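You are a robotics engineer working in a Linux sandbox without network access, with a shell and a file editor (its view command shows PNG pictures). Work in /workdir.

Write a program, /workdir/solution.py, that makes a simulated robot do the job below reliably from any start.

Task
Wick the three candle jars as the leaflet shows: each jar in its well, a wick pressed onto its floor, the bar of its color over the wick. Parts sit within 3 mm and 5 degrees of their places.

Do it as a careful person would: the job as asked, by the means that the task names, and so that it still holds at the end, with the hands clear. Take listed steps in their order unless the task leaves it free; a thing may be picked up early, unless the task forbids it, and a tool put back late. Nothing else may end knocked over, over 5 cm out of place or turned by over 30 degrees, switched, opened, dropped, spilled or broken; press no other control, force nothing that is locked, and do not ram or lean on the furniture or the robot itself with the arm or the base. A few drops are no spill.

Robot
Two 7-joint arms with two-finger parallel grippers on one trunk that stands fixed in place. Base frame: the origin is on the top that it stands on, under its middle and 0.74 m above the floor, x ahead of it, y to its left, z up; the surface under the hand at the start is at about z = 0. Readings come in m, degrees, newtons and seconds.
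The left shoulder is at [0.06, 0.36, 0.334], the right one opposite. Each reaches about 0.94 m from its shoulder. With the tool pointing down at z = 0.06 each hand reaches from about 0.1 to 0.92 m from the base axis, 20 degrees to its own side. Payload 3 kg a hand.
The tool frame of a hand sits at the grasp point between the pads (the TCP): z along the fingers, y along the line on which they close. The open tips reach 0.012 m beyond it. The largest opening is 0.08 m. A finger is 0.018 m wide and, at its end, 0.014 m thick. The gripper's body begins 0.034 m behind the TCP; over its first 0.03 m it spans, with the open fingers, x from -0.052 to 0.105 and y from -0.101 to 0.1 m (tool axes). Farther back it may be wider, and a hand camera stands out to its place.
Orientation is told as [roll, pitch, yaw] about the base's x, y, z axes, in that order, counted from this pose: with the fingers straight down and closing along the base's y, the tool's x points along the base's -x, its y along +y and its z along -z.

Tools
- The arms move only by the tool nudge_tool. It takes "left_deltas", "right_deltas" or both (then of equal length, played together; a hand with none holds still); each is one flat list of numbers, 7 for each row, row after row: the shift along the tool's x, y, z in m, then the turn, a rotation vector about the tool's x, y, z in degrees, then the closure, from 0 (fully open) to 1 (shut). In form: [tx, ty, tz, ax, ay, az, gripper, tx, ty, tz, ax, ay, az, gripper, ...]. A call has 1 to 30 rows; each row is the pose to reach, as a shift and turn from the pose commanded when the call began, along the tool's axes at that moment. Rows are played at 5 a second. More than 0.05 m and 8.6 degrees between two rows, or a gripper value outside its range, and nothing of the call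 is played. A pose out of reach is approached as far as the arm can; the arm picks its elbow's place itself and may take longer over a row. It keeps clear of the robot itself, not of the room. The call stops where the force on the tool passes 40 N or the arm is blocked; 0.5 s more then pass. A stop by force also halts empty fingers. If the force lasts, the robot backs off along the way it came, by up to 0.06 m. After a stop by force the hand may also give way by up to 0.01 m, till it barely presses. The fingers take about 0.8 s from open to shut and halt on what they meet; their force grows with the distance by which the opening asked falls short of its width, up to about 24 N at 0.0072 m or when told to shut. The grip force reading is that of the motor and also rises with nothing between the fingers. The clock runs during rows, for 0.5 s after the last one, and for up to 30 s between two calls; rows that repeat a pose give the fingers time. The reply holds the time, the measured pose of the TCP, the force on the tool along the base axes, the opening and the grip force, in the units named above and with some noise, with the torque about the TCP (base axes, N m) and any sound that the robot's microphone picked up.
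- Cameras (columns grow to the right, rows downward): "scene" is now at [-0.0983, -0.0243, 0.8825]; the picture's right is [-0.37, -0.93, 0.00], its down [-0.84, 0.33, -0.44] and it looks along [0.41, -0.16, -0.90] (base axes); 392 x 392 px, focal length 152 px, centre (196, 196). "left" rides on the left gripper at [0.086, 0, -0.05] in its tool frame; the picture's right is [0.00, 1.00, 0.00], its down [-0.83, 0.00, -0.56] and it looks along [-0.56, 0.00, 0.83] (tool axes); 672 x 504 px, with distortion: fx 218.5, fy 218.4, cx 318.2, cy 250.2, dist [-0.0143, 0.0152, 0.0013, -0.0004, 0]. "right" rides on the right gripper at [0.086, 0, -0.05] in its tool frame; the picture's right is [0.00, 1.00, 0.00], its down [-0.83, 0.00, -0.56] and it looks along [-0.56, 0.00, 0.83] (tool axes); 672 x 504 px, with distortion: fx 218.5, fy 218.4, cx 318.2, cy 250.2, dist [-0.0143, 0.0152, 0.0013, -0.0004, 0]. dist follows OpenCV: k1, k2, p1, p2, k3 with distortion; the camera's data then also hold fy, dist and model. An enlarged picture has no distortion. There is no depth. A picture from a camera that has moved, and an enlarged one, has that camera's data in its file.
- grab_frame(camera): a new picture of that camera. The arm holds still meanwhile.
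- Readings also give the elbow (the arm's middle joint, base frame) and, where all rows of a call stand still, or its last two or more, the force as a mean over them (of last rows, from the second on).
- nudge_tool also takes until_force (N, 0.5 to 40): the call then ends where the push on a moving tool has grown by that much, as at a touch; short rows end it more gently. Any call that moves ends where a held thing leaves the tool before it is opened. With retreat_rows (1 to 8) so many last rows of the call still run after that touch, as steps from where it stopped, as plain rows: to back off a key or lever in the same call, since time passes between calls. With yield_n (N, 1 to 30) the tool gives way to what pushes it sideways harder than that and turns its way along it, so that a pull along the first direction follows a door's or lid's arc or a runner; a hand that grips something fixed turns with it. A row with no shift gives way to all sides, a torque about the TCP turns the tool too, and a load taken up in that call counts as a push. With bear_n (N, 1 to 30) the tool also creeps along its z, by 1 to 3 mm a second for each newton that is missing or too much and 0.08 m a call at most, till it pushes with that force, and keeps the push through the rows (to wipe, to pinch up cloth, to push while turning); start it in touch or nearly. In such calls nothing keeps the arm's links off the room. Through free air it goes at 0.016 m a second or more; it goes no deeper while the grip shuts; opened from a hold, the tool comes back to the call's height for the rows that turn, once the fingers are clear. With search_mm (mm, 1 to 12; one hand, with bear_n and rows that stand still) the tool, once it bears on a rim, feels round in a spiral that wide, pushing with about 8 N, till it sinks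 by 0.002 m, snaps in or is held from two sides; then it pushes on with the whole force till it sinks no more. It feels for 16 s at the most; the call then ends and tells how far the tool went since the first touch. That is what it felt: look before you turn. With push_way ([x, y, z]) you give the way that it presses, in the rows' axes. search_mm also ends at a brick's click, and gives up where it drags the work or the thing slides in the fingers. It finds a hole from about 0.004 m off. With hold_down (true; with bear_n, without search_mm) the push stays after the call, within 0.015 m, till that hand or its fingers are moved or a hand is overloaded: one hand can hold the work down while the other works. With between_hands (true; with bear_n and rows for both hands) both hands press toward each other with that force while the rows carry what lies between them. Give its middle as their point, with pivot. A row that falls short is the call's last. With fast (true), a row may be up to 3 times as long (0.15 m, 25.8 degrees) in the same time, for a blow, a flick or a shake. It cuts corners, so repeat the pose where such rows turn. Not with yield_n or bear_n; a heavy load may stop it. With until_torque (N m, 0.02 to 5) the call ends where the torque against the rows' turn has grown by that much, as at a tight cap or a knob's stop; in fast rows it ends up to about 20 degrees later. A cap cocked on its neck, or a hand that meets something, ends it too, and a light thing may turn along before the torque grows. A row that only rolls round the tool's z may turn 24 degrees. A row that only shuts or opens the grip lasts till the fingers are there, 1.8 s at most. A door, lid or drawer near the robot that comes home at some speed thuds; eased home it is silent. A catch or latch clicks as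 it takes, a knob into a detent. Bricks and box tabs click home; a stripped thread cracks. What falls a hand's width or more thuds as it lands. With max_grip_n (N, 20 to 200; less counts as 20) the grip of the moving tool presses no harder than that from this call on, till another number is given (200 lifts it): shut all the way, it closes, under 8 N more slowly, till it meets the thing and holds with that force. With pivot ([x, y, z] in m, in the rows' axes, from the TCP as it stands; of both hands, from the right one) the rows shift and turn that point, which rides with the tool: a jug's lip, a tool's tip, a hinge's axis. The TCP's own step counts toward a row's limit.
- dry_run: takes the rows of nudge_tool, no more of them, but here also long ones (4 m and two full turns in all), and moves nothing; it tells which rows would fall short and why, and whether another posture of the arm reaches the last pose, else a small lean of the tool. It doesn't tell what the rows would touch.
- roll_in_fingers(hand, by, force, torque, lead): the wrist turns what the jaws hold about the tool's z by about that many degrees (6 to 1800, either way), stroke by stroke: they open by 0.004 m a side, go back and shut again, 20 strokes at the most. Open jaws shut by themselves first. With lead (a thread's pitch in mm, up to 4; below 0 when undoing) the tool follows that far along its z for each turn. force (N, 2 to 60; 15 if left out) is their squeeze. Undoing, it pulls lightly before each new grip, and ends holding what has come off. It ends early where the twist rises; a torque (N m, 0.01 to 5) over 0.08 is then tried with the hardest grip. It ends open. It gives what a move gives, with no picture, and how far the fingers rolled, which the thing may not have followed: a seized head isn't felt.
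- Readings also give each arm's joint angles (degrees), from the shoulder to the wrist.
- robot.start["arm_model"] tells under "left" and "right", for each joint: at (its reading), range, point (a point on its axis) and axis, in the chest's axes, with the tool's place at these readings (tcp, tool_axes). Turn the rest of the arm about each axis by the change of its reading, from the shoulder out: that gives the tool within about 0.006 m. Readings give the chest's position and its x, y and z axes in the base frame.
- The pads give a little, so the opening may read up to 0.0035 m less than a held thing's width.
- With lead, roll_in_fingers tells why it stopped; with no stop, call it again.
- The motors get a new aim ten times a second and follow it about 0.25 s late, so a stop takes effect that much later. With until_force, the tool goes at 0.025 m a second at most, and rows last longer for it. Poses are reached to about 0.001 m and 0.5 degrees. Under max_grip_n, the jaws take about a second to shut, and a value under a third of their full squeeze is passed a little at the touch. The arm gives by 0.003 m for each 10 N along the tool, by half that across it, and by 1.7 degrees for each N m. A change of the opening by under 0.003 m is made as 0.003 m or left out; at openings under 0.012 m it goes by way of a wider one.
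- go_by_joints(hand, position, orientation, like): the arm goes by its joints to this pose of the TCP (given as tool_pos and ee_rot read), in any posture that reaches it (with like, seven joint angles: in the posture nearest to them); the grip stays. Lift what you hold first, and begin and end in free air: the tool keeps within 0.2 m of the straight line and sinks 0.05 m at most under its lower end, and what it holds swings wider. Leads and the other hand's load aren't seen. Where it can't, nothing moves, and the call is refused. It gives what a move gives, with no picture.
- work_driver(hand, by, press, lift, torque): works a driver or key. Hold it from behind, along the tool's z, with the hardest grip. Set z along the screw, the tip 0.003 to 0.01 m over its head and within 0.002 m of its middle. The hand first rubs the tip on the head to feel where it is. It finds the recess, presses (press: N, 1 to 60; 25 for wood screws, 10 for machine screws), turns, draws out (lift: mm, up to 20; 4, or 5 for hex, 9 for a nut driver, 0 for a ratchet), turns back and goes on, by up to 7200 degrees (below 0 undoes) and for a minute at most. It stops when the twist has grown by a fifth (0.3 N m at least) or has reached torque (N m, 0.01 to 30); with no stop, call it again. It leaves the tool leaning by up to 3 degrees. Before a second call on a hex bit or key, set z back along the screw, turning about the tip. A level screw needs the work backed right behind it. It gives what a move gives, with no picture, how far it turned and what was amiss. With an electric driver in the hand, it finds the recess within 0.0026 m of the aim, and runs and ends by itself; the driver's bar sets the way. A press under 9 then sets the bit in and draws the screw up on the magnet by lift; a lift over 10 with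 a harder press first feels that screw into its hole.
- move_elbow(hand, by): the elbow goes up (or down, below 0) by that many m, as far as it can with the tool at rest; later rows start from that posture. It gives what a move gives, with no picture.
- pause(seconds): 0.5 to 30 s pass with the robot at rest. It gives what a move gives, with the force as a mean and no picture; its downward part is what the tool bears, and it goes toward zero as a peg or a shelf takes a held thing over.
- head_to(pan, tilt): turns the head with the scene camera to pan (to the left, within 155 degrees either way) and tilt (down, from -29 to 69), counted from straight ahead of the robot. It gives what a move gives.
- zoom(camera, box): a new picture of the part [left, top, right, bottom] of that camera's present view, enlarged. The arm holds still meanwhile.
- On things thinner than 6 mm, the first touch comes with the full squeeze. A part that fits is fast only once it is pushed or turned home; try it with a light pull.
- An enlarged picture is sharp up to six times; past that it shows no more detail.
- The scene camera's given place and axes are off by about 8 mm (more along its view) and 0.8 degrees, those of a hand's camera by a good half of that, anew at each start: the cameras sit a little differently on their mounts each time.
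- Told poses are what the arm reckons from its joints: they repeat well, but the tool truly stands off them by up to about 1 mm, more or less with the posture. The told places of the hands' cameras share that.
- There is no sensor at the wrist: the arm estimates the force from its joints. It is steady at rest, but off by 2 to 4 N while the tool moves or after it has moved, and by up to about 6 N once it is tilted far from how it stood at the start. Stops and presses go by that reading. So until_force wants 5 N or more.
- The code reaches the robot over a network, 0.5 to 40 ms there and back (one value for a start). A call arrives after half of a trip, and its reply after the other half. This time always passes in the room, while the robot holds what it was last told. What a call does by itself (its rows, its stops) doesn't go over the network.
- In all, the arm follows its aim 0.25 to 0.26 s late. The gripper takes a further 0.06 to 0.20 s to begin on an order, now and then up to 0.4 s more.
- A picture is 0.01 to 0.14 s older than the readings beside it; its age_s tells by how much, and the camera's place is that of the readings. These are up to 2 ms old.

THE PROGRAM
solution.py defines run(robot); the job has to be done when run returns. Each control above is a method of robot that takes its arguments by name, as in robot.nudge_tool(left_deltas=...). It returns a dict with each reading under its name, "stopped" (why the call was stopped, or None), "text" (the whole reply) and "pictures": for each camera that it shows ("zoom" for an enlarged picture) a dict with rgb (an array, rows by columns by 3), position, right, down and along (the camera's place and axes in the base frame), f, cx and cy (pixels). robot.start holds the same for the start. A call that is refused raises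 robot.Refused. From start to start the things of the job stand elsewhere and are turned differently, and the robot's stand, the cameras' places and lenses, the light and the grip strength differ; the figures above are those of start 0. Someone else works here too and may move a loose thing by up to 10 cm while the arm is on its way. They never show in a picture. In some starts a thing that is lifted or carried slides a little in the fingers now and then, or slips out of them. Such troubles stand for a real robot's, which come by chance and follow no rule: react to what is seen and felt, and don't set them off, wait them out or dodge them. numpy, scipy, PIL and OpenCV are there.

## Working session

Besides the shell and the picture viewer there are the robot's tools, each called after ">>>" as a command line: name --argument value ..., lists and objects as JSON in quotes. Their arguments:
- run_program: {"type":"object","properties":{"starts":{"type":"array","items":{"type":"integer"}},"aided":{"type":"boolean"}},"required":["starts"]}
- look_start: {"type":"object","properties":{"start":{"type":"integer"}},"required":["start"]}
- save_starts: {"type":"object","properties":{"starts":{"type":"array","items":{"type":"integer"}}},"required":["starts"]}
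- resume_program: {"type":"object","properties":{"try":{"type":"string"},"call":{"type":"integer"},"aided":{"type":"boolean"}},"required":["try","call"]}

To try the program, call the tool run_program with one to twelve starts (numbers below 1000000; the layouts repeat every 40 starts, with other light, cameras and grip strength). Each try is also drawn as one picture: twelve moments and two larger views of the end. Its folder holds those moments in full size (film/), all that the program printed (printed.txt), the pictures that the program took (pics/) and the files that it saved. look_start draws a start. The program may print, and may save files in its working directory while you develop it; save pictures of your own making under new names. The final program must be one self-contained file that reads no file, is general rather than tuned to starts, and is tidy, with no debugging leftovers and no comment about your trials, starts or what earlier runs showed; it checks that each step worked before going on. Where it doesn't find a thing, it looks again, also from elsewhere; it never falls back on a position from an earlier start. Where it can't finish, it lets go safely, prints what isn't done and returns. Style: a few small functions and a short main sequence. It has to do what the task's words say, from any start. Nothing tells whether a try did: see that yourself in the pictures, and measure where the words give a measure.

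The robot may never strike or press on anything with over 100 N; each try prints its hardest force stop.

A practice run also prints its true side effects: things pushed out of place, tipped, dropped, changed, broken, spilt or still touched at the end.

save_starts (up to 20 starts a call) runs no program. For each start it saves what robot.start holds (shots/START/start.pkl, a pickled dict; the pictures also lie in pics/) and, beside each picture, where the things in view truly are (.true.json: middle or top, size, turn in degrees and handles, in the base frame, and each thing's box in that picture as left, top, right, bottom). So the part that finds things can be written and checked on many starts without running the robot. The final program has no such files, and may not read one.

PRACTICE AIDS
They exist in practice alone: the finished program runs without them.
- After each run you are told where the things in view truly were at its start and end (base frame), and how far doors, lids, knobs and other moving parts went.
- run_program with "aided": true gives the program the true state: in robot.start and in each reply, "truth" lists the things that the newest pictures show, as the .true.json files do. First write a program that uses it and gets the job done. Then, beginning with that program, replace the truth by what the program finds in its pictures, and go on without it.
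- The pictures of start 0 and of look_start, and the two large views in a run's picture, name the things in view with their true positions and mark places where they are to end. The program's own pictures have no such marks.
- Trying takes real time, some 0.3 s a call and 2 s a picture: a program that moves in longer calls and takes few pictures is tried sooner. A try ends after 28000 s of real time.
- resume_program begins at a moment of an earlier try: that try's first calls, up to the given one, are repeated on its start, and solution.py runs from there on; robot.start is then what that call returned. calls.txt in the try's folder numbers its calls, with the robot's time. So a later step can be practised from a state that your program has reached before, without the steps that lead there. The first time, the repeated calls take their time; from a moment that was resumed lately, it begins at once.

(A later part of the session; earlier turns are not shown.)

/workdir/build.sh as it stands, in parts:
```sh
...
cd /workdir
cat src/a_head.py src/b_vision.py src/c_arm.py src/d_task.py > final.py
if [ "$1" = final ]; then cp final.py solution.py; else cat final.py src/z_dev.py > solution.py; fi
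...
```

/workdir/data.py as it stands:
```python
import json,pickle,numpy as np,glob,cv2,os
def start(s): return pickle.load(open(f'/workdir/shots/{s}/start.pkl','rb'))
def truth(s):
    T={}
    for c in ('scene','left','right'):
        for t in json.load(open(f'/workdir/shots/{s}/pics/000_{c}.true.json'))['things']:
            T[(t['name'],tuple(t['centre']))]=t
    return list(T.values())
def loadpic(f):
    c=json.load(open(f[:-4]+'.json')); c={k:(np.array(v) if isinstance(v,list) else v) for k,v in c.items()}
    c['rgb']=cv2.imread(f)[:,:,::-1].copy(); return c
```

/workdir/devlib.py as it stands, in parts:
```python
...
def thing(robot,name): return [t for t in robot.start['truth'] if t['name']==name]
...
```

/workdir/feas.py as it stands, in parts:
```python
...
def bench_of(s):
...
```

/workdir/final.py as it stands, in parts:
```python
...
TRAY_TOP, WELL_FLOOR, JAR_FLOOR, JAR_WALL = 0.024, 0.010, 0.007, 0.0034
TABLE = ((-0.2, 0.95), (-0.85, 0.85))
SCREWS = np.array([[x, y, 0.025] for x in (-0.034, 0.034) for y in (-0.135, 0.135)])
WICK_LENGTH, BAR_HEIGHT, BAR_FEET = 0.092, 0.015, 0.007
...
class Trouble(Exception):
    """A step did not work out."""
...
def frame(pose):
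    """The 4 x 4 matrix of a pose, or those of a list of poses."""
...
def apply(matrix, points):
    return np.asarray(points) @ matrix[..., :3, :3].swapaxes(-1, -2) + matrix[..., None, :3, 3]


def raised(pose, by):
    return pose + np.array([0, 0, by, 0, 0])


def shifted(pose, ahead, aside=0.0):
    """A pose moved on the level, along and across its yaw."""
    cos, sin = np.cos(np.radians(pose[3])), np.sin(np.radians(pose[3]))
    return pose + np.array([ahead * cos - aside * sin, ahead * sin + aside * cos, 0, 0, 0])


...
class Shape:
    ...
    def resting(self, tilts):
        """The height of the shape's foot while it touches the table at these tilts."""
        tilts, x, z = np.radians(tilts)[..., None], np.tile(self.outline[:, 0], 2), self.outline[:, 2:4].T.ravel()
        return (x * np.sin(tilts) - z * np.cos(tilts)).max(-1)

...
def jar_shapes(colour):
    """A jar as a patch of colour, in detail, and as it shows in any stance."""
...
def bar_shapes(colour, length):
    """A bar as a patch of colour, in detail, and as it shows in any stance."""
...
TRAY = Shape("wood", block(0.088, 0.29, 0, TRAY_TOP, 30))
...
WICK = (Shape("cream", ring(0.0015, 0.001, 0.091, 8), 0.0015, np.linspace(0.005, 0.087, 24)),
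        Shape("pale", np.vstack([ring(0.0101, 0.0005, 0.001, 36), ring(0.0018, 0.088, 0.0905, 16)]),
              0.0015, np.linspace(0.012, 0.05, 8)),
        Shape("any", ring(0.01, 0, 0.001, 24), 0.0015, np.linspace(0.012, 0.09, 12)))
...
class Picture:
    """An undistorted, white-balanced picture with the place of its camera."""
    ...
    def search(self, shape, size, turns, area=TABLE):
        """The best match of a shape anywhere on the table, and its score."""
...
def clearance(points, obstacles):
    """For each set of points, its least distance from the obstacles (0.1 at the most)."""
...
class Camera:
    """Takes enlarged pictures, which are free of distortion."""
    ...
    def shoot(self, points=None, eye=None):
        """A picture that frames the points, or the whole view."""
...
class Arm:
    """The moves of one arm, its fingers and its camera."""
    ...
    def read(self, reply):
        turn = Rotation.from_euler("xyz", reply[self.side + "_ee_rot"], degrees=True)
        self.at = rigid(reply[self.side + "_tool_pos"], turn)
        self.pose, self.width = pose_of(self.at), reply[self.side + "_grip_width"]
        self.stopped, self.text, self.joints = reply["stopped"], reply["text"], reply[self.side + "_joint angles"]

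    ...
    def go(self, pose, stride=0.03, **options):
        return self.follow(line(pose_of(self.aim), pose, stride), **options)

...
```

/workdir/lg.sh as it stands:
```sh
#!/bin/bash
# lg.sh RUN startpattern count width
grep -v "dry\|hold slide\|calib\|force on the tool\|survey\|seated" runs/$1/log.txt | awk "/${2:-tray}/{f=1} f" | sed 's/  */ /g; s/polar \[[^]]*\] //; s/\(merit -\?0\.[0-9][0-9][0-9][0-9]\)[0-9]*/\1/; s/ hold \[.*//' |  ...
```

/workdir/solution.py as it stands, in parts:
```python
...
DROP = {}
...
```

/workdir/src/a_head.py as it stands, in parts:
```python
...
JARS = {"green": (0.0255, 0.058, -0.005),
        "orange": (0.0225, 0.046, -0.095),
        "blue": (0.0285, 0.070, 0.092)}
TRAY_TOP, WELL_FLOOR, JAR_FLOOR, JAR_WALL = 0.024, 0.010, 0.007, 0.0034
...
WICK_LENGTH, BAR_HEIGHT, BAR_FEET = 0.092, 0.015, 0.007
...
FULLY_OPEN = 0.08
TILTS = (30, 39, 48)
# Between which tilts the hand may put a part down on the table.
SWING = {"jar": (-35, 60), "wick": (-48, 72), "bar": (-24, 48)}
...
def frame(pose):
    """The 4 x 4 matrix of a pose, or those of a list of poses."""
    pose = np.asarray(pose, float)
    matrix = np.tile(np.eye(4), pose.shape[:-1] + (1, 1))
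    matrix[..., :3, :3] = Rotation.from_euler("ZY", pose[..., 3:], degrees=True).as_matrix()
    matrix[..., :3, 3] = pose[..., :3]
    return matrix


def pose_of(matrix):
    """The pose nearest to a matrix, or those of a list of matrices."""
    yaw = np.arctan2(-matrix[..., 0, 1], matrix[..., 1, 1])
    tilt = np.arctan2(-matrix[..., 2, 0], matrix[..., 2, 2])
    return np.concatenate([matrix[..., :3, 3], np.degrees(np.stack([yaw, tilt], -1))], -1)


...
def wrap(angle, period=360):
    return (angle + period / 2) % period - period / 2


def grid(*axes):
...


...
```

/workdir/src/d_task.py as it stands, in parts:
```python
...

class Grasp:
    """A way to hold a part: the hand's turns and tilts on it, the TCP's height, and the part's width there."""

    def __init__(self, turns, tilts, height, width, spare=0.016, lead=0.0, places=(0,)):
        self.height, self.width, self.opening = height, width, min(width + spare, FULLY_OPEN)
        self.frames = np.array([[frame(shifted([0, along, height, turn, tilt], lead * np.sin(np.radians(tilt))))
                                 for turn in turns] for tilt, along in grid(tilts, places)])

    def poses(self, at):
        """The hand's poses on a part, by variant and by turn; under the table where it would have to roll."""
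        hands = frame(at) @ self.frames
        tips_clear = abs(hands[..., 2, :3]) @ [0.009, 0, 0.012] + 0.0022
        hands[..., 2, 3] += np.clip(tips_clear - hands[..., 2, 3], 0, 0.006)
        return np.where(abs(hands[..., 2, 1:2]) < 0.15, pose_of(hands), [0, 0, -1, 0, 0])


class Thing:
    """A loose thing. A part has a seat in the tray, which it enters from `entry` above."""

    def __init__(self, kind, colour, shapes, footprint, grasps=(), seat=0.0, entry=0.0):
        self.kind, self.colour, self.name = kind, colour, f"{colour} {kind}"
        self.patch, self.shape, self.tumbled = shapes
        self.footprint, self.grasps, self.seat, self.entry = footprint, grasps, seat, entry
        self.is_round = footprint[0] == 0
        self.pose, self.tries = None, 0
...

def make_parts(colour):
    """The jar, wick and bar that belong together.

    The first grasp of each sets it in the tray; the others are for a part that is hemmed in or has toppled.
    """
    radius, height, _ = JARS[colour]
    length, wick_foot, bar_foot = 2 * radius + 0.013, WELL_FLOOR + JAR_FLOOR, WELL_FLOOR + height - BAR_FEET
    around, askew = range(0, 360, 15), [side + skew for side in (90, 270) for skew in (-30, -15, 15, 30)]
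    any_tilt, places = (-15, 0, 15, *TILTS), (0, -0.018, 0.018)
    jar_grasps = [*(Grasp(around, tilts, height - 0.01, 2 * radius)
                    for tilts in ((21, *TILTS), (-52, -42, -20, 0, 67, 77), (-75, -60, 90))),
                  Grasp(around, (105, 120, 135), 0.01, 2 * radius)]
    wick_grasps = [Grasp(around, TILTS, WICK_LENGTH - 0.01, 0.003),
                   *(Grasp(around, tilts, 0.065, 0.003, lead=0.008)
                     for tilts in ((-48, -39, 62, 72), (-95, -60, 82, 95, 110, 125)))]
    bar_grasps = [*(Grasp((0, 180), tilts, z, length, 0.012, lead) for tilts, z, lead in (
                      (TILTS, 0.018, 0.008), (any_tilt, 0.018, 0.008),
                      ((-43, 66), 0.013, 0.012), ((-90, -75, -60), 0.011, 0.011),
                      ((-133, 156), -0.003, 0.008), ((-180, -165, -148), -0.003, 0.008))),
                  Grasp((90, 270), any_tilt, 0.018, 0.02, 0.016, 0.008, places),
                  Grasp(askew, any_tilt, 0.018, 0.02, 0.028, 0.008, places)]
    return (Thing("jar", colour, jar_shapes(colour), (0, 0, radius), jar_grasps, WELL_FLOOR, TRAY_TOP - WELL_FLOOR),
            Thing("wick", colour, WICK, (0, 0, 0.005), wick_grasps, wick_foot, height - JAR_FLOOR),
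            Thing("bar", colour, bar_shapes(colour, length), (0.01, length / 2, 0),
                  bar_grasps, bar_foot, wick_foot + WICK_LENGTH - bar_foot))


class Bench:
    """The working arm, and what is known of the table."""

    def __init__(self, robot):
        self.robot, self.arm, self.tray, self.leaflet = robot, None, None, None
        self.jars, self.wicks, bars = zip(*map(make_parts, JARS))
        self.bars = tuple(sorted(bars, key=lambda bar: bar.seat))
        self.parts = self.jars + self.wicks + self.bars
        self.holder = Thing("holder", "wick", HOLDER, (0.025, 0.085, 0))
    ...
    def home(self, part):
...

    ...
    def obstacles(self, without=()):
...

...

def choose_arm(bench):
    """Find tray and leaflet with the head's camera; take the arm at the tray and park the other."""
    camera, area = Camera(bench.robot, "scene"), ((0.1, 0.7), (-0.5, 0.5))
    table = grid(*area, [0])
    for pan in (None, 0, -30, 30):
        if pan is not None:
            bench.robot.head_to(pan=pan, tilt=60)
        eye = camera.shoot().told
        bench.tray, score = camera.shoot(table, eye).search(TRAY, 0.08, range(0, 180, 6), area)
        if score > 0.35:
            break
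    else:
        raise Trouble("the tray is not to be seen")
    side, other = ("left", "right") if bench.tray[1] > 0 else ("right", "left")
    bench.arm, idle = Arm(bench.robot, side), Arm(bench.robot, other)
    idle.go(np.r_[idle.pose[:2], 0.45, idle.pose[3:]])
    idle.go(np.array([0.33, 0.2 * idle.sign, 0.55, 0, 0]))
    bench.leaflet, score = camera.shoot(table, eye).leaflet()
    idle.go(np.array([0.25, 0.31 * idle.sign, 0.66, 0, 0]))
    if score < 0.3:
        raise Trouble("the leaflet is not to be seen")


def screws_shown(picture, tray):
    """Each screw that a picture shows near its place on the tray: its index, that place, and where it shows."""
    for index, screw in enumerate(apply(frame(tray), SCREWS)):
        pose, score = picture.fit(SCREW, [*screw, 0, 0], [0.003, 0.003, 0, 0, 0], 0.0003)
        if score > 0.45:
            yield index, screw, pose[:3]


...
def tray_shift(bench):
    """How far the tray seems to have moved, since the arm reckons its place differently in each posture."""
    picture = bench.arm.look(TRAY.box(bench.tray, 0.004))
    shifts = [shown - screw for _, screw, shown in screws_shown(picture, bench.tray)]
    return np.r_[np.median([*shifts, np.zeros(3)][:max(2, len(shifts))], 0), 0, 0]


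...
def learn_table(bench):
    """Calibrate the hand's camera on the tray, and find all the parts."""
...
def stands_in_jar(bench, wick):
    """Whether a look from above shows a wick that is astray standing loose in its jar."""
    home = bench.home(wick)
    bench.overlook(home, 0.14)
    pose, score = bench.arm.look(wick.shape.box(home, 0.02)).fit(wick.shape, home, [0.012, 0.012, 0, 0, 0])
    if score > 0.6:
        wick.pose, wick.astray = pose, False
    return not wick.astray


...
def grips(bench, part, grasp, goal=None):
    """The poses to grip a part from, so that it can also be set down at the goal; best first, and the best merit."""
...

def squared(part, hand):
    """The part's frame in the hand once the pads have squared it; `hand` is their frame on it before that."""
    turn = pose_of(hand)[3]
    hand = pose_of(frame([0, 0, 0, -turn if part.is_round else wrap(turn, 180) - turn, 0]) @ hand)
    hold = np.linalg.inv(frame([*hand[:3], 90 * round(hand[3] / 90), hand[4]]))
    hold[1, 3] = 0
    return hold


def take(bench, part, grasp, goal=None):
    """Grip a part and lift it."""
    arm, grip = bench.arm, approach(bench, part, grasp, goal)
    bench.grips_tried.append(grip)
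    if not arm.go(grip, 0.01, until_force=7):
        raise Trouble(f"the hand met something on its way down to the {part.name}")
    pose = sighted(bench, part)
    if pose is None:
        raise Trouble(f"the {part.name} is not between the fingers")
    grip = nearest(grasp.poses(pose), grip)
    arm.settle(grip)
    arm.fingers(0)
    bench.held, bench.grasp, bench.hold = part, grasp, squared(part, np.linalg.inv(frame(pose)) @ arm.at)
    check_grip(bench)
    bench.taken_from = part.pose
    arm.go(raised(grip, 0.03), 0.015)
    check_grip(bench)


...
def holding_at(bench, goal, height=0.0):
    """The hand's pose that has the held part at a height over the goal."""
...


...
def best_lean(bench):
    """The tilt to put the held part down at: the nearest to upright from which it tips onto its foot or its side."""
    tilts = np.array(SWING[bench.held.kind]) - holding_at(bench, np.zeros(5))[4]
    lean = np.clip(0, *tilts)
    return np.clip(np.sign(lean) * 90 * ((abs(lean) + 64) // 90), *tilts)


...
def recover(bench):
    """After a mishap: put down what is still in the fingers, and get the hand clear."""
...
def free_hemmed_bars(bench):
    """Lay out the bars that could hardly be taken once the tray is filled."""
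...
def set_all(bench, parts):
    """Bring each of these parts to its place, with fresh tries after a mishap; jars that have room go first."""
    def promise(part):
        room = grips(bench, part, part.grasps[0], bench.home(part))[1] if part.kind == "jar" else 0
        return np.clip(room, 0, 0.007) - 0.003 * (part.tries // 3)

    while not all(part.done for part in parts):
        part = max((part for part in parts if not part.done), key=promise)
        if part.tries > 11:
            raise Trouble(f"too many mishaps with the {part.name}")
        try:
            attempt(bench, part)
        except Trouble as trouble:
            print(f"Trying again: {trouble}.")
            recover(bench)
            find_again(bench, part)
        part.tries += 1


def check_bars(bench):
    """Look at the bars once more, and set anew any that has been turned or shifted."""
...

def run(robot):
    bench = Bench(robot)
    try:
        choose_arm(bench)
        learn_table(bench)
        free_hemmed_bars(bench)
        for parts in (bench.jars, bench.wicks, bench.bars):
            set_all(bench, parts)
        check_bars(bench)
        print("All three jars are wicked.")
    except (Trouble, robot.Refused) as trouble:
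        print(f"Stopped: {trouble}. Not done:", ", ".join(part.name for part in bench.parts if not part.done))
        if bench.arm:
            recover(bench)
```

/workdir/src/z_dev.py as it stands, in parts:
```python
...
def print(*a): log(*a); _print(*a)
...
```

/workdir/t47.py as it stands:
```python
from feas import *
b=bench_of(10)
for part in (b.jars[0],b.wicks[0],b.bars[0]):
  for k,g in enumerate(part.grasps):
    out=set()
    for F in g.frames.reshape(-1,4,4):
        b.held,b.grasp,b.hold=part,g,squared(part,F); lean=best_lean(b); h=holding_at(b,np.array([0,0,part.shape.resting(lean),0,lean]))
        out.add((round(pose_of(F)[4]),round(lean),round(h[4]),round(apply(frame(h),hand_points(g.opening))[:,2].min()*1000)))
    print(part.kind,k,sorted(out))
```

```bash
cd /workdir; ./lg.sh 028_start32 "DROPPED green bar" 60 170 | grep -v "tray shift"; grep "nudge" runs/028_start32/log.txt | cut -c1-230 | tail -14
```

```text
[274 332s] DROPPED green bar [ 0.4401 -0.2987 0.0826 33.9425 -24.4258]
[274 332s] Trying again: the arm was held up on its way (dropped).
[282 343s] FELL SHORT [ 0.527 -0.4634 0.1468 -12.3409 28.5119] of [ 0.5264 -0.4617 0.14 -12.2971 30. ] [-142.5, -31.0, 127.4, 118.1, 21.4, 73.7, -16.2]
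[284 345s] FELL SHORT [ 0.5946 -0.2777 0.1341 8.8731 30.8139] of [ 0.5952 -0.2781 0.14 8.6989 30. ] [-132.5, -41.4, 135.1, 100.9, 23.5, 81.7, -16.2]
[293 353s] examined True green bar [ 0.4108 -0.3064 0.0163 44.6745 178.2408] views 3 score 0.83 e[-1.1 -0.3 0.8]y-0.3 TILT 180
[298 363s] sighted green bar score 0.81
[298 363s] grip green bar [ 0.4129 -0.3024 0.0195 45.0652 45.2408] merit 0.0071
[300 365s] sighted green bar score 0.82
[305 370s] taken green bar [ 0.4105 -0.3066 0.0461 44.9044 178.1405] score 0.82 e[-1.4 -0.4 30.6]y-0.1 TILT 180 w 0.0636
[311 385s] put down [ 0.5695 -0.3608 0.082 90.098 -23.7032]
[324 399s] examined True green bar [ 0.5701 -0.3665 0.0106 90.2866 90.7811] views 3 score 0.83 e[0.1 0. 0.5]y-0.7 TILT 90
[324 399s] made room [ 0.5701 -0.3665 0.0106 90.2866 90.7811]
[324 399s] attempt open green bar 0.003
[329 410s] sighted green bar score 0.77
[329 410s] grip green bar [ 0.569 -0.3527 0.0186 91.6147 47.7811] merit 0.0115
[331 412s] NOT SIGHTED green bar score 0.73
[331 412s] Trying again: the green bar is not between the fingers.
[346 428s] examined True green bar [ 0.57 -0.3663 0.0106 90.5264 89.1702] views 3 score 0.85 e[-0. 0.2 0.7]y-0.5 TILT 90
[351 438s] sighted blue bar score 0.98
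[351 438s] grip blue bar [ 0.6891 -0.3865 0.018 6.2188 30. ] merit 0.0133
[353 440s] sighted blue bar score 0.98
[356 444s] taken blue bar [ 0.6849 -0.3869 0.0299 6.1503 0. ] score 0.98 e[-0.1 0.1 29.4]y0.2 w 0.0696
[370 460s] HOME blue bar off mm [-0.1 -0.1 0. 0.3] score 0.96 e[-1. -0. -0.5]y0.3
[376 468s] sighted green bar score 0.87
[376 468s] grip green bar [ 0.5702 -0.3528 0.0217 -89.3799 -23.1702] merit 0.0097
[378 471s] sighted green bar score 0.80
[381 474s] taken green bar [ 0.5708 -0.3639 0.0412 -88.9396 -89.1702] score 0.80 e[ 0.7 2.6 31.3]y0.1 TILT 90 w 0.0636
[387 487s] put down [ 0.5761 -0.3598 0.0809 0.1785 47.6004]
[400 498s] examined True green bar [ 0.5672 -0.3598 0. 179.9293 -0. ] views 3 score 0.86 e[-0.8 0.2 -0.5]y-0.1
[400 498s] made room [ 0.5672 -0.3598 0. 179.9293 -0. ]
[400 498s] attempt open green bar 0.003
[405 508s] sighted green bar score 0.97
[405 508s] grip green bar [ 0.5715 -0.3595 0.018 0.1793 30. ] merit 0.0139
[407 510s] sighted green bar score 0.98
[411 514s] taken green bar [ 0.5666 -0.3594 0.0299 0.1994 0.4003] score 0.98 e[-1.4 0.6 29.4]y0.2 w 0.0636
[425 531s] HOME green bar off mm [-0.8 -0.2 0. 0.2] score 0.93 e[-0.3 -0.7 -0.5]y0.2
[429 534s] HOME orange bar off mm [-0. 0. 0. 0.1] score 0.93 e[-0.3 -0.8 -0.5]y0.1
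[433 536s] HOME green bar off mm [-0.6 -0.2 0. 0.2] score 0.92 e[-0.2 -0.6 -0.5]y0.2
[437 538s] HOME blue bar off mm [-0. -0. 0. 0.4] score 0.97 e[-0.9 -0. -0.5]y0.4
[437 538s] All three jars are wicked.
[437 538s] end real 800 s, cpu 122 s j3 165.0 j5 74.5
[136 174s]   nudge {'until_force': 6} [0.3707, -0.3542, 0.0701] [0.1, 38.5, 0.1] w 0.0568 F [0.8, 1.6, 1.1] [] the force on the tool changed by as much
[160 200s]   nudge {'until_force': 6} [0.3009, -0.2853, 0.1] [0.1, 29.3, 15.1] w 0.0024 F [1.0, 0.5, 2.5] [] the force on the tool changed by as much
[161 201s]   nudge {'until_force': 10} [0.3013, -0.285, 0.099] [0.1, 29.4, 15.1] w 0.0024 F [1.2, 1.2, 1.6] ['heard: snap'] the force on the tool changed by as much
[183 226s]   nudge {'until_force': 6} [0.2381, -0.2218, 0.1008] [-0.2, 29.5, 45.0] w 0.0024 F [1.2, -0.1, 1.9] [] the force on the tool changed by as much
[184 227s]   nudge {'until_force': 10} [0.2383, -0.2215, 0.0997] [-0.2, 29.6, 44.9] w 0.0024 F [0.9, 1.4, 0.4] ['heard: snap'] the force on the tool changed by as much
[200 247s]   nudge {} [0.3699, -0.3537, 0.1923] [-0.4, 29.8, -2.7] w 0.08 F [2.0, 0.2, -0.4] ['heard: thud'] 
[230 276s]   nudge {'until_force': 6} [0.3692, -0.3539, 0.099] [-0.3, 29.6, 0.0] w 0.0024 F [0.6, 1.0, 2.0] [] the force on the tool changed by as much
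[231 278s]   nudge {'until_force': 10} [0.3694, -0.3539, 0.0978] [-0.3, 29.6, 0.0] w 0.0024 F [1.1, 0.0, 1.9] ['heard: snap'] the force on the tool changed by as much
[254 309s]   nudge {'until_force': 6} [0.2411, -0.2181, 0.068] [-0.2, 30.2, 45.0] w 0.0576 F [0.2, -0.9, 1.5] [] the force on the tool changed by as much
[271 328s]   nudge {} [0.4401, -0.2987, 0.0826] [-2.8, -24.4, 35.1] w 0.0636 F [1.1, -1.2, -0.9] [] the force on the tool passed its limit a
[309 383s]   nudge {'until_force': 6} [0.57, -0.3611, 0.0211] [-0.9, -23.8, 90.1] w 0.0636 F [1.4, 0.9, -0.5] [] the force on the tool changed by as much
[366 458s]   nudge {'until_force': 6} [0.373, -0.3511, 0.0911] [0.0, 31.7, 45.3] w 0.0696 F [1.0, -0.8, 2.0] [] the force on the tool changed by as much
[385 484s]   nudge {'until_force': 6} [0.5764, -0.3598, 0.0213] [0.4, 48.3, 0.5] w 0.0636 F [-0.3, -0.1, 1.6] [] the force on the tool changed by as much
[421 529s]   nudge {'until_force': 6} [0.3038, -0.283, 0.0789] [0.3, 30.6, 45.4] w 0.0636 F [0.8, -0.2, 2.8] [] the force on the tool changed by as much
```

```bash
cd /workdir; cat feas.py | sed -n 5,30p; cat > t48.py <<'E'
from feas import *
rng=np.random.default_rng(1)
cases=[(31,[0.4309,-0.3124,0.01,-151.39,92.858]),(33,[0.4439,-0.3073,0.01,-122.66,90.18]),(12,[0.4241,0.299,0.0152,89.66,-178.8])]
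def full(s):
    b=bench_of(s)
    for p in b.jars+b.wicks+b.bars[:1]: p.pose=b.home(p); p.done=True
    return b
for s,pose in cases:
    b=full(s); part=b.bars[1]; part.pose=np.array(pose); b.least_room=-.003
    print(s,np.round([grips(b,part,g)[1]*1000 for g in part.grasps],1))
for s in (31,28,12):
  b=full(s); part=b.bars[1]; b.least_room=-.003
  for stance in (0,90,180):
    res=[]
    while len(res)<120:
        q=shifted(b.tray,rng.choice([-1,1])*rng.uniform(.055,.16),rng.uniform(-.2,.2)); q[3]=rng.uniform(-180,180); q[4]=stance; q[2]=part.shape.resting(stance)
        if clearance(apply(frame([q]),part.shape.surface),b.obstacles([part]))[0]<0.001: continue
        part.pose=q; res.append(max(grips(b,part,g)[1] for g in part.grasps))
    res=np.array(res); print(s,stance,'>3mm %.2f  >-1mm %.2f'%((res>.003).mean(),(res>-.001).mean()))
E
python3 t48.py
```

```text
trays=pickle.load(open('trays.pkl','rb'))
class R: pass
def bench_of(s):
    r=R(); r.start=start(s); b=Bench(r); T=truth(s); N={t['name']:t for t in T}
    c,a=trays[s]; side='left' if c[1]>0 else 'right'; b.arm=Arm(r,side)
    c=min([(.3058,-.2885),(.2345,-.218),(.2765,.2607)],key=lambda q:apart(q,c)) if s not in (16,39) else c; a=45*np.sign(a); b.tray=np.array([*c,0,a-90,0]); 
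    if np.cos(np.radians(b.tray[3]))<0: b.tray[3]+=180
    b.tray[3]+=180
    t=N['leaflet']; L=frame([*t['centre'][:2],0,t['yaw']+90,0]); b.leaflet=pose_of(L@frame([-.0965,0,0,0,0]))
    def P(t): return np.array([*t['centre'][:2],0,t['yaw']+90,0])
    for j in b.jars: j.pose=P(N[j.colour+' candle jar'])
    for j in b.bars: j.pose=P(N[j.colour+' centering bar'])
    N.setdefault('wick holder',{6:dict(centre=[.161,-.042],yaw=-143),12:dict(centre=[.181,-.005],yaw=-145),23:dict(centre=[.205,.081],yaw=-170)}.get(s,dict(centre=[.6,.6],yaw=0)))
    b.holder.pose=P(N['wick holder'])
    for w,q in zip(b.wicks,sorted(apply(frame(b.holder.pose),SOCKETS),key=lambda q:apart(q,b.tray))): w.pose=np.r_[q,0,0]
    return b
if __name__=='__main__':
  for s in range(40):
    try: b=bench_of(s)
    except KeyError as e: print(s,'missing',e); continue
    o=f'{s} '; b0=bench_of(s)
    for parts in (b.jars,b.wicks,b.bars):
        for _ in range(3):
            waiting=[p for p in parts if not p.done]
            res=[grips(b,p,p.grasps[0],b.home(p)) for p in waiting]; merits=[r[1] for r in res]
            i=np.argmax(np.minimum(merits,.007)) if parts is b.jars else 0; p=waiting[i]
31 [-356.4 -356.   -14.9 -377.8 -392.5 -457.6 -299.3 -299.3]
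33 [-433.4 -395.7   -9.  -393.5 -465.3 -507.6 -299.3 -299.3]
12 [-426.2 -401.5 -464.1 -549.8   -6.5   -7.5 -355.2 -354.8]
31 0 >3mm 0.83  >-1mm 0.93
31 90 >3mm 0.46  >-1mm 0.53
31 180 >3mm 0.58  >-1mm 0.68
28 0 >3mm 0.79  >-1mm 0.84
28 90 >3mm 0.34  >-1mm 0.39
28 180 >3mm 0.57  >-1mm 0.68
12 0 >3mm 0.78  >-1mm 0.85
12 90 >3mm 0.44  >-1mm 0.59
12 180 >3mm 0.47  >-1mm 0.56
```

```bash
cd /workdir; python3 - <<'E'
p='src/d_task.py'; s=open(p).read()
a=s.index('class Grasp:'); b=s.index('    def poses(self, at):')
s=s[:a]+'''class Grasp:
    """A way to hold a part: the hand's turns and tilts on it, the TCP's height, and the part's width there.

    All these count from a frame in which the part has the pose `stance`; `lead` keeps the pads on a low part.
    """

    def __init__(self, turns, tilts, height, width, spare=0.016, lead=0.0, places=(0,), stance=(0, 0, 0, 0, 0)):
        self.height, self.width, self.opening, self.stance = height, width, min(width + spare, FULLY_OPEN), stance
        hands = [[shifted([0, along, height, turn, tilt], lead * np.sin(np.radians(tilt))) for turn in turns]
                 for tilt, along in grid(tilts, places)]
        self.frames = np.linalg.inv(frame(stance)) @ frame(hands)

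'''+s[b:]
s=s.replace('''        return np.where(abs(hands[..., 2, 1:2]) < 0.15, pose_of(hands), [0, 0, -1, 0, 0])
''','''        return np.where(abs(hands[..., 2, 1:2]) < 0.15, pose_of(hands), [0, 0, -1, 0, 0])

    def hold(self, hand, is_round):
        """The part's frame in the hand once the pads have squared it; `hand` is their frame on it before that."""
        turn = pose_of(frame(self.stance) @ hand)[3]
        x, y, z, turn, tilt = pose_of(frame([0, 0, 0, -turn if is_round else wrap(turn, 180) - turn, 0])
                                      @ frame(self.stance) @ hand)
        hold = np.linalg.inv(frame([x, y, z, 90 * round(turn / 90), tilt]))
        hold[1, 3] = 0
        return hold @ frame(self.stance)
''')
a=s.index('def make_parts(colour):'); b=s.index('class Bench:')
s=s[:a]+'''# The first grasp of each part sets it in the tray. The others right a toppled part, or move a hemmed-in one.

def jar_grasps(radius, height):
    return [*(Grasp(AROUND, tilts, height - 0.01, 2 * radius)
              for tilts in ((21, *TILTS), (-52, -42, -20, 0, 67, 77), (-75, -60, 90))),
            Grasp(AROUND, (105, 120, 135), 0.01, 2 * radius)]


def wick_grasps():
    return [Grasp(AROUND, TILTS, WICK_LENGTH - 0.01, 0.003),
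            *(Grasp(AROUND, tilts, 0.065, 0.003, lead=0.008)
              for tilts in ((-48, -39, 62, 72), (-95, -60, 82, 95, 110, 125)))]


def bar_grasps(length):
    grasps = [Grasp((0, 180), tilts, height, length, 0.012, lead) for tilts, height, lead in
              ((TILTS, 0.018, 0.008), ((-43, 66), 0.013, 0.012), ((-133, 156), -0.003, 0.008))]
    tilts, askew = (-15, 0, 15, *TILTS), [side + skew for side in (90, 270) for skew in (-30, -15, 15, 30)]
    for stance, height, width, reach in (((0, 0, 0, 0, 0), 0.018, 0.02, 0.018),
                                         ((0, 0, BAR_HEIGHT, 0, 180), 0.014, 0.02, 0.018),
                                         ((-0.011, 0, 0.01, 0, 90), 0.018, 0.008, 0.008),
                                         ((0.011, 0, 0.01, 0, -90), 0.018, 0.008, 0.008)):
        grasps += [Grasp((0, 180), tilts, height, length, 0.012, 0.008, stance=stance),
                   Grasp((90, 270), tilts, height, width, 0.016, 0.008, (0, -reach, reach), stance),
                   Grasp(askew, tilts, height, width, 0.028, 0.008, (0, -reach, reach), stance)]
    return grasps


def make_parts(colour):
    """The jar, wick and bar that belong together."""
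    radius, height, _ = JARS[colour]
    length, wick_foot, bar_foot = 2 * radius + 0.013, WELL_FLOOR + JAR_FLOOR, WELL_FLOOR + height - BAR_FEET
    return (Thing("jar", colour, jar_shapes(colour), (0, 0, radius),
                  jar_grasps(radius, height), WELL_FLOOR, TRAY_TOP - WELL_FLOOR),
            Thing("wick", colour, WICK, (0, 0, 0.005), wick_grasps(), wick_foot, height - JAR_FLOOR),
            Thing("bar", colour, bar_shapes(colour, length), (0.01, length / 2, 0),
                  bar_grasps(length), bar_foot, wick_foot + WICK_LENGTH - bar_foot))


'''+s[b:]
a=s.index('def squared('); b=s.index('def take(')
s=s[:a]+s[b:]
s=s.replace('''    bench.held, bench.grasp, bench.hold = part, grasp, squared(part, np.linalg.inv(frame(pose)) @ arm.at)
''','''    bench.held, bench.grasp, bench.hold = part, grasp, grasp.hold(np.linalg.inv(frame(pose)) @ arm.at, part.is_round)
''')
s=s.replace('''    tilts = np.array(SWING[bench.held.kind]) - holding_at(bench, np.zeros(5))[4]
''','''    if bench.grasp.stance[4]:
        return bench.grasp.stance[4]
    tilts = np.array(SWING[bench.held.kind]) - holding_at(bench, np.zeros(5))[4]
''')
open(p,'w').write(s)
p='src/a_head.py'; s=open(p).read()
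s=s.replace('TILTS = (30, 39, 48)\n','TILTS, AROUND = (30, 39, 48), range(0, 360, 15)\n')
s=s.replace('''    matrix[..., :3, :3] = Rotation.from_euler("ZY", pose[..., 3:], degrees=True).as_matrix()
''','''    turns = Rotation.from_euler("ZY", pose[..., 3:].reshape(-1, 2), degrees=True)
    matrix[..., :3, :3] = turns.as_matrix().reshape(pose.shape[:-1] + (3, 3))
''')
open(p,'w').write(s)
E
./build.sh; python3 t48.py; sed -i 's/squared(part,F)/g.hold(F,part.is_round)/' t47.py; python3 t47.py | grep bar
```

```text
1246 final.py
31 [-356.4  -14.9 -392.5 -356.  -299.3 -299.3 -411.6 -299.3 -299.3   -2.4   -7.9   -6.9 -358.6 -408.5 -373.1]
33 [-433.4   -9.  -465.3 -395.7 -299.3 -299.3 -483.4 -299.3 -299.3    8.7   -0.8    1.4 -389.2 -374.2 -355.2]
12 [-426.2 -464.1   -6.5 -401.5 -355.2 -354.8   -6.7   14.    14.  -474.2 -299.3 -299.3 -501.8 -299.3 -299.3]
31 0 >3mm 0.83  >-1mm 0.93
31 90 >3mm 0.82  >-1mm 0.87
31 180 >3mm 0.87  >-1mm 0.91
28 0 >3mm 0.79  >-1mm 0.84
28 90 >3mm 0.77  >-1mm 0.87
28 180 >3mm 0.85  >-1mm 0.89
12 0 >3mm 0.78  >-1mm 0.85
12 90 >3mm 0.84  >-1mm 0.88
12 180 >3mm 0.82  >-1mm 0.88
bar 0 [(30, 0, 30, 3), (39, 0, 39, 3), (48, 0, 48, 3)]
bar 1 [(-43, 19, -24, 4), (66, -18, 48, 4)]
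bar 2 [(-133, 109, -24, 6), (156, -108, 48, 3)]
bar 3 [(-15, 0, -15, 4), (0, 0, 0, 6), (15, 0, 15, 4), (30, 0, 30, 3), (39, 0, 39, 3), (48, 0, 48, 3)]
bar 4 [(-15, 0, -15, 4), (0, 0, 0, 6), (15, 0, 15, 4), (30, 0, 30, 3), (39, 0, 39, 3), (48, 0, 48, 3)]
bar 5 [(-15, 0, -15, 4), (0, 0, 0, 6), (15, 0, 15, 4), (30, 0, 30, 3), (39, 0, 39, 3), (48, 0, 48, 3)]
bar 6 [(-180, 180, 0, 2), (-165, 180, 15, 0), (-150, 180, 30, -1), (-141, 180, 39, -1), (-132, 180, 48, -1), (165, 180, -15, 0), (180, 180, 0, 2)]
bar 7 [(-180, 180, 0, 2), (-165, 180, 15, 0), (-150, 180, 30, -1), (-141, 180, 39, -1), (-132, 180, 48, -1), (165, 180, -15, 0), (180, 180, 0, 2)]
bar 8 [(-180, 180, 0, 2), (-165, 180, 15, 0), (-150, 180, 30, -1), (-141, 180, 39, -1), (-132, 180, 48, -1), (165, 180, -15, 0), (180, 180, 0, 2)]
bar 9 [(-105, 90, -15, 4), (-90, 90, 0, 6), (-75, 90, 15, 4), (-60, 90, 30, 3), (-51, 90, 39, 3), (-42, 90, 48, 3), (75, 90, -15, 4), (90, 90, 0, 6), (105, 90, 15, 4), (120, 90, 30, 3), (129, 90, 39, 3), (138, 90, 48, 3)]
bar 10 [(-50, 90, -15, 4), (-45, 90, 0, 6), (-24, 90, 15, 4), (-7, 90, 39, 3), (0, 90, 30, 3), (0, 90, 48, 3), (24, 90, -15, 4), (45, 90, 0, 6), (50, 90, 15, 4), (69, 90, 39, 3), (70, 90, 30, 3), (74, 90, 48, 3)]
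bar 11 [(-105, 90, -15, 4), (-90, 90, 0, 6), (-75, 90, 15, 4), (-60, 90, 30, 3), (-51, 90, 39, 3), (-42, 90, 48, 3), (75, 90, -15, 4), (90, 90, 0, 6), (105, 90, 15, 4), (120, 90, 30, 3), (129, 90, 39, 3), (138, 90, 48, 3)]
bar 12 [(-105, -90, -15, 4), (-90, -90, 0, 6), (-75, -90, 15, 4), (-60, -90, 30, 3), (-51, -90, 39, 3), (-42, -90, 48, 3), (75, -90, -15, 4), (90, -90, 0, 6), (105, -90, 15, 4), (120, -90, 30, 3), (129, -90, 39, 3), (138, -90, 48, 3)]
bar 13 [(-50, -90, -15, 4), (-45, -90, 0, 6), (-24, -90, 15, 4), (-7, -90, 39, 3), (0, -90, 30, 3), (0, -90, 48, 3), (24, -90, -15, 4), (45, -90, 0, 6), (50, -90, 15, 4), (69, -90, 39, 3), (70, -90, 30, 3), (74, -90, 48, 3)]
bar 14 [(-105, -90, -15, 4), (-90, -90, 0, 6), (-75, -90, 15, 4), (-60, -90, 30, 3), (-51, -90, 39, 3), (-42, -90, 48, 3), (75, -90, -15, 4), (90, -90, 0, 6), (105, -90, 15, 4), (120, -90, 30, 3), (129, -90, 39, 3), (138, -90, 48, 3)]
```

```bash
cd /workdir; cat > t49.py <<'E'
from feas import *
rng=np.random.default_rng(1)
tot={0:[],90:[]}
for s in range(0,40,2):
  try: b=bench_of(s)
  except KeyError: continue
  b.least_room=-.003
  for k,part in enumerate(b.jars):
    start_=part.pose.copy(); home=b.home(part)
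    for stance in (0,90):
      n=0
      for _ in range(200):
        if n>=6: break
        q=start_+(home-start_)*rng.uniform(0,.7)*np.array([1,1,0,0,0]); q[:2]+=rng.normal(size=2)*(.05 if stance else .015); q[3]=rng.uniform(-180,180); q[4]=stance; q[2]=part.shape.resting(stance)
        if clearance(apply(frame([q]),part.shape.surface),b.obstacles([part]))[0]<-0.002: continue
        part.pose=q; n+=1; tot[stance].append(max(grips(b,part,g)[1] for g in part.grasps))
    part.pose=home; part.done=True
for k,res in tot.items(): res=np.array(res); print(k,len(res),'>3mm %.2f  >-1mm %.2f  >-3mm %.2f'%((res>.003).mean(),(res>-.001).mean(),(res>-.003).mean()))
E
python3 t49.py; for f in runs/0{14,15,17,19,22,23,28}_start*/log.txt; do grep -A25 "left the tool" $f | grep -m1 "examined.*jar" | sed "s|^|$f |" | cut -c1-170; done
```

```text
0 360 >3mm 1.00  >-1mm 1.00  >-3mm 1.00
90 360 >3mm 0.73  >-1mm 0.83  >-3mm 0.86
runs/017_start20/log.txt [126 150s] examined blue jar [ 0.2082  0.0526 -0.      0.      0.    ] e[ 0.2 -0.4 -0.5]
runs/019_start6/log.txt [121 158s] examined True blue jar [  0.3044   0.4931  -0.     -58.0759  -0.    ] views 3 score 0.84 e[-1.6  0.1 -0.5]
runs/022_start6/log.txt [92 125s] examined True orange jar [   0.3744    0.1816    0.     -153.926    -0.    ] views 3 score 0.90 e[-0.6  0.6 -0.5]
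runs/023_start24/log.txt [107 131s] examined True blue jar [  0.1158  -0.0206  -0.     -30.8997   0.    ] views 3 score 0.85 e[-1.2  0.4 -0.5]
runs/023_start25/log.txt [62 85s] examined True green jar [  0.2948  -0.0749  -0.     -34.3443   0.    ] views 3 score 0.81 e[ 0.8  0.1 -0.5]
runs/023_start27/log.txt [117 148s] examined True blue jar [ 0.1292 -0.0625 -0.     89.56   -0.    ] views 3 score 0.84 e[ 0.2 -0.5 -0.5]
runs/028_start12/log.txt [70 102s] examined True green jar [  0.4338   0.2453   0.0255 135.6435 -89.9806] views 3 score 0.56 e[ 0.2 -0.6 -0.5] TILT 90grep: runs/014_start*/log.txt: No such file or directory
```

```bash
cd /workdir; python3 - <<'E'
p='src/d_task.py'; s=open(p).read()
a=s.index('def choose_arm(bench):'); b=s.index('def screws_shown')
s=s[:a]+'''def head_finds(robot, name, search, needed):
    """Look with the head's camera, and again from other angles, till a search finds its thing."""
    camera = Camera(robot, "scene")
    for pan in (None, 0, -30, 30):
        if pan is not None:
            robot.head_to(pan=pan, tilt=60)
        pose, score = search(camera.shoot(grid(*AHEAD, [0]), camera.shoot().told))
        if score > needed:
            return pose
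    raise Trouble(f"the {name} is not to be seen")


def choose_arm(bench):
    """Find tray and leaflet; take the arm on the tray's side and park the other, out of the head's view."""
    robot = bench.robot
    bench.tray = head_finds(robot, "tray", lambda picture: picture.search(TRAY, 0.08, range(0, 180, 6), AHEAD), 0.35)
    side, other = ("left", "right") if bench.tray[1] > 0 else ("right", "left")
    bench.arm, idle = Arm(robot, side), Arm(robot, other)
    idle.go(np.r_[idle.pose[:2], 0.45, idle.pose[3:]])
    idle.go(np.array([0.33, 0.2 * idle.sign, 0.55, 0, 0]))
    bench.leaflet = head_finds(robot, "leaflet", Picture.leaflet, 0.3)
    idle.go(np.array([0.25, 0.31 * idle.sign, 0.66, 0, 0]))


'''+s[b:]
s=s.replace('''    return np.r_[np.median([*shifts, np.zeros(3)][:max(2, len(shifts))], 0), 0, 0]
''','''    if len(shifts) < 2:
        shifts.append(np.zeros(3))
    return np.r_[np.median(shifts, 0), 0, 0]
''')
s=s.replace('''        except Trouble as trouble:
            print(f"Trying again''','''        except (Trouble, bench.robot.Refused) as trouble:
            print(f"Trying again''')
a=s.index('def run(robot):')
s=s[:a]+'''def give_up(bench, reason):
    """Tell what is not done, and let go safely."""
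    print(f"Stopped: {reason}. Not done:", ", ".join(part.name for part in bench.parts if not part.done))
    if bench.arm:
        with contextlib.suppress(Trouble, bench.robot.Refused):
            recover(bench)


def run(robot):
    bench = Bench(robot)
    try:
        choose_arm(bench)
        learn_table(bench)
        free_hemmed_bars(bench)
        for parts in (bench.jars, bench.wicks, bench.bars):
            set_all(bench, parts)
        check_bars(bench)
    except (Trouble, robot.Refused) as trouble:
        return give_up(bench, trouble)
    bench.arm.go(raised(bench.arm.pose, 0.08))
    print("All three jars are wicked.")
'''
s=s.replace("if score > 0.6:\n        wick.pose","if score > 0.55:\n        wick.pose")
open(p,'w').write(s)
p='src/a_head.py'; s=open(p).read()
s=s.replace('TABLE = ((-0.2, 0.95), (-0.85, 0.85))\n','TABLE, AHEAD = ((-0.2, 0.95), (-0.85, 0.85)), ((0.1, 0.7), (-0.5, 0.5))\n')
open(p,'w').write(s)
E
./build.sh; awk 'length>120{print FILENAME": "FNR": "length}' final.py; python3 -m pyflakes final.py 2>&1 | head; cat >> solution.py <<'E'
DROP.update({'green bar': (0.13,0.075,-52)})
E
```

```text
1256 final.py
python3.13: No module named pyflakes
```

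>>> run_program --starts '[31,33,12,35,37]' --aided true

```text
start 31: the program ran to its end; ended at 536 s after 427 calls; force stops 0; side effects: none; picture: runs/029_start31/film.png
truly, at the start (base frame, m): orange candle jar middle [0.216, 0.01, 0.023], turned 138.0 degrees; orange centering bar middle [0.482, -0.34, 0.008], turned -20.0 degrees; green candle jar middle [0.177, -0.081, 0.029], turned 126.0 degrees; green centering bar middle [0.665, -0.539, 0.008], turned -64.0 degrees; blue candle jar middle [0.123, -0.203, 0.035], turned 89.0 degrees; blue centering bar middle [0.262, -0.067, 0.008], turned 143.0 degrees; wick middle [0.429, -0.553, 0.052], turned -19.0 degrees; wick middle [0.481, -0.571, 0.052], turned -19.0 degrees; wick middle [0.533, -0.588, 0.052], turned -19.0 degrees; leaflet middle [0.566, -0.023, 0.133], turned -56.0 degrees; wick holder middle [0.481, -0.571, 0.007], turned -19.0 degrees
truly, at the end (base frame, m): orange candle jar middle [0.238, -0.221, 0.033], turned 139.0 degrees; orange centering bar middle [0.238, -0.221, 0.057], turned -45.0 degrees; green candle jar middle [0.302, -0.284, 0.039], turned 111.0 degrees; green centering bar middle [0.303, -0.285, 0.069], turned 135.0 degrees; blue candle jar middle [0.371, -0.353, 0.045], turned 14.0 degrees; blue centering bar middle [0.371, -0.353, 0.081], turned 135.0 degrees; wick middle [0.371, -0.353, 0.063], turned 11.0 degrees; wick middle [0.238, -0.221, 0.063], turned 57.0 degrees; wick middle [0.302, -0.284, 0.063], turned 26.0 degrees; wick holder middle [0.481, -0.571, 0.007], turned -19.0 degrees; leaflet middle [0.566, -0.023, 0.133], turned -56.0 degrees
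Trying again: the arm was held up on its way (dropped).
All three jars are wicked.

start 33: the program ran to its end; ended at 556 s after 587 calls; force stops 0; side effects: none; picture: runs/029_start33/film.png
truly, at the start (base frame, m): orange candle jar middle [0.346, -0.167, 0.023], turned 14.0 degrees; orange centering bar middle [0.5, -0.633, 0.008], turned -69.0 degrees; green candle jar middle [0.197, -0.076, 0.029], turned -58.0 degrees; green centering bar middle [0.475, -0.324, 0.008], turned -31.0 degrees; blue candle jar middle [0.112, 0.048, 0.035], turned 126.0 degrees; blue centering bar middle [0.276, -0.451, 0.008], turned 81.0 degrees; wick middle [0.574, -0.385, 0.052], turned -60.0 degrees; wick middle [0.602, -0.432, 0.052], turned -60.0 degrees; wick middle [0.63, -0.479, 0.052], turned -60.0 degrees; leaflet middle [0.591, -0.048, 0.133], turned -40.0 degrees; wick holder middle [0.602, -0.432, 0.007], turned -60.0 degrees
truly, at the end (base frame, m): orange candle jar middle [0.239, -0.222, 0.033], turned 44.0 degrees; orange centering bar middle [0.238, -0.222, 0.057], turned -45.0 degrees; green candle jar middle [0.302, -0.286, 0.039], turned -118.0 degrees; green centering bar middle [0.302, -0.285, 0.069], turned 135.0 degrees; blue candle jar middle [0.371, -0.354, 0.045], turned 51.0 degrees; blue centering bar middle [0.371, -0.354, 0.081], turned -45.0 degrees; wick middle [0.371, -0.354, 0.063], turned -60.0 degrees; wick middle [0.239, -0.222, 0.063], turned 0.0 degrees; wick middle [0.302, -0.286, 0.063], turned -30.0 degrees; wick holder middle [0.602, -0.432, 0.007], turned -60.0 degrees; leaflet middle [0.591, -0.048, 0.133], turned -40.0 degrees
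Trying again: the arm was held up on its way (dropped).
All three jars are wicked.

start 12: the program ran to its end; ended at 770 s after 574 calls; force stops 0; side effects: none; picture: runs/029_start12/film.png
truly, at the start (base frame, m): orange candle jar middle [0.513, 0.329, 0.023], turned -156.0 degrees; orange centering bar middle [0.312, 0.064, 0.008], turned 29.0 degrees; green candle jar middle [0.415, 0.253, 0.029], turned -46.0 degrees; green centering bar middle [0.047, 0.174, 0.008], turned 147.0 degrees; blue candle jar middle [0.403, 0.443, 0.035], turned -74.0 degrees; blue centering bar middle [0.373, 0.179, 0.008], turned -26.0 degrees; leaflet middle [0.598, 0.102, 0.133], turned -147.0 degrees
truly, at the end (base frame, m): orange candle jar middle [0.344, 0.327, 0.033], turned -116.0 degrees; orange centering bar middle [0.344, 0.327, 0.057], turned 44.0 degrees; green candle jar middle [0.281, 0.264, 0.039], turned -62.0 degrees; green centering bar middle [0.281, 0.264, 0.069], turned -135.0 degrees; blue candle jar middle [0.212, 0.195, 0.045], turned -148.0 degrees; blue centering bar middle [0.212, 0.195, 0.081], turned -135.0 degrees; wick middle [0.212, 0.195, 0.063], turned -117.0 degrees; wick holder middle [0.181, -0.005, 0.007], turned -145.0 degrees; leaflet middle [0.598, 0.102, 0.133], turned -147.0 degrees
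Trying again: the arm was held up on its way (stopped in row 8 (left hand): the held thing left the tool; the commanded pose is now the measured one).
Trying again: the arm was held up on its way (stopped in row 10 (left hand): the held thing left the tool; the commanded pose is now the measured one).
Trying again: the arm was held up on its way (dropped).
Trying again: the green bar is not in the fingers.
All three jars are wicked.

start 35: the program ran to its end; ended at 454 s after 378 calls; force stops 0; side effects: none; picture: runs/029_start35/film.png
truly, at the start (base frame, m): orange candle jar middle [0.098, -0.046, 0.023], turned 153.0 degrees; orange centering bar middle [0.598, -0.32, 0.008], turned 107.0 degrees; green candle jar middle [0.336, -0.183, 0.029], turned 85.0 degrees; green centering bar middle [0.506, -0.562, 0.008], turned -86.0 degrees; blue candle jar middle [0.295, -0.075, 0.035], turned -155.0 degrees; blue centering bar middle [0.759, -0.423, 0.008], turned 91.0 degrees; wick middle [0.527, -0.416, 0.052], turned -33.0 degrees; wick middle [0.574, -0.446, 0.052], turned -33.0 degrees; wick middle [0.62, -0.476, 0.052], turned -33.0 degrees; leaflet middle [0.641, -0.13, 0.133], turned -53.0 degrees; wick holder middle [0.574, -0.446, 0.007], turned -33.0 degrees
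truly, at the end (base frame, m): orange candle jar middle [0.238, -0.221, 0.033], turned -132.0 degrees; orange centering bar middle [0.239, -0.221, 0.057], turned 135.0 degrees; green candle jar middle [0.302, -0.285, 0.039], turned 100.0 degrees; green centering bar middle [0.302, -0.285, 0.069], turned 135.0 degrees; blue candle jar middle [0.371, -0.353, 0.045], turned 170.0 degrees; blue centering bar middle [0.371, -0.354, 0.081], turned 134.0 degrees; wick middle [0.371, -0.353, 0.063], turned -33.0 degrees; wick middle [0.238, -0.221, 0.063], turned 28.0 degrees; wick middle [0.302, -0.285, 0.063], turned 0.0 degrees; wick holder middle [0.574, -0.446, 0.007], turned -33.0 degrees; leaflet middle [0.641, -0.13, 0.133], turned -53.0 degrees
Trying again: the arm was held up on its way (dropped).
All three jars are wicked.

start 37: the program ran to its end; ended at 551 s after 405 calls; force stops 0; side effects: none; picture: runs/029_start37/film.png
truly, at the start (base frame, m): orange candle jar middle [0.098, -0.174, 0.023], turned -91.0 degrees; orange centering bar middle [0.617, -0.278, 0.008], turned -60.0 degrees; green candle jar middle [0.242, -0.032, 0.029], turned 77.0 degrees; green centering bar middle [0.715, -0.383, 0.008], turned 142.0 degrees; blue candle jar middle [0.309, -0.12, 0.035], turned 116.0 degrees; blue centering bar middle [0.39, -0.172, 0.008], turned 81.0 degrees; wick middle [0.399, -0.491, 0.052], turned -23.0 degrees; wick middle [0.449, -0.512, 0.052], turned -23.0 degrees; wick middle [0.5, -0.533, 0.052], turned -23.0 degrees; leaflet middle [0.501, 0.02, 0.133], turned -25.0 degrees; wick holder middle [0.449, -0.512, 0.007], turned -23.0 degrees
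truly, at the end (base frame, m): orange candle jar middle [0.238, -0.221, 0.033], turned -106.0 degrees; orange centering bar middle [0.239, -0.221, 0.057], turned -45.0 degrees; green candle jar middle [0.302, -0.285, 0.039], turned 31.0 degrees; green centering bar middle [0.393, -0.185, 0.015], turned 159.0 degrees; blue candle jar middle [0.37, -0.353, 0.045], turned 71.0 degrees; blue centering bar middle [0.381, -0.179, 0.008], turned 80.0 degrees; wick middle [0.37, -0.353, 0.063], turned -8.0 degrees; wick middle [0.238, -0.221, 0.063], turned 37.0 degrees; wick middle [0.302, -0.285, 0.063], turned 7.0 degrees; leaflet middle [0.501, 0.02, 0.133], turned -25.0 degrees
Trying again: the arm was held up on its way (dropped).
Trying again: not found: blue bar.
Stopped: not found: blue bar. Not done: green bar, blue bar
```

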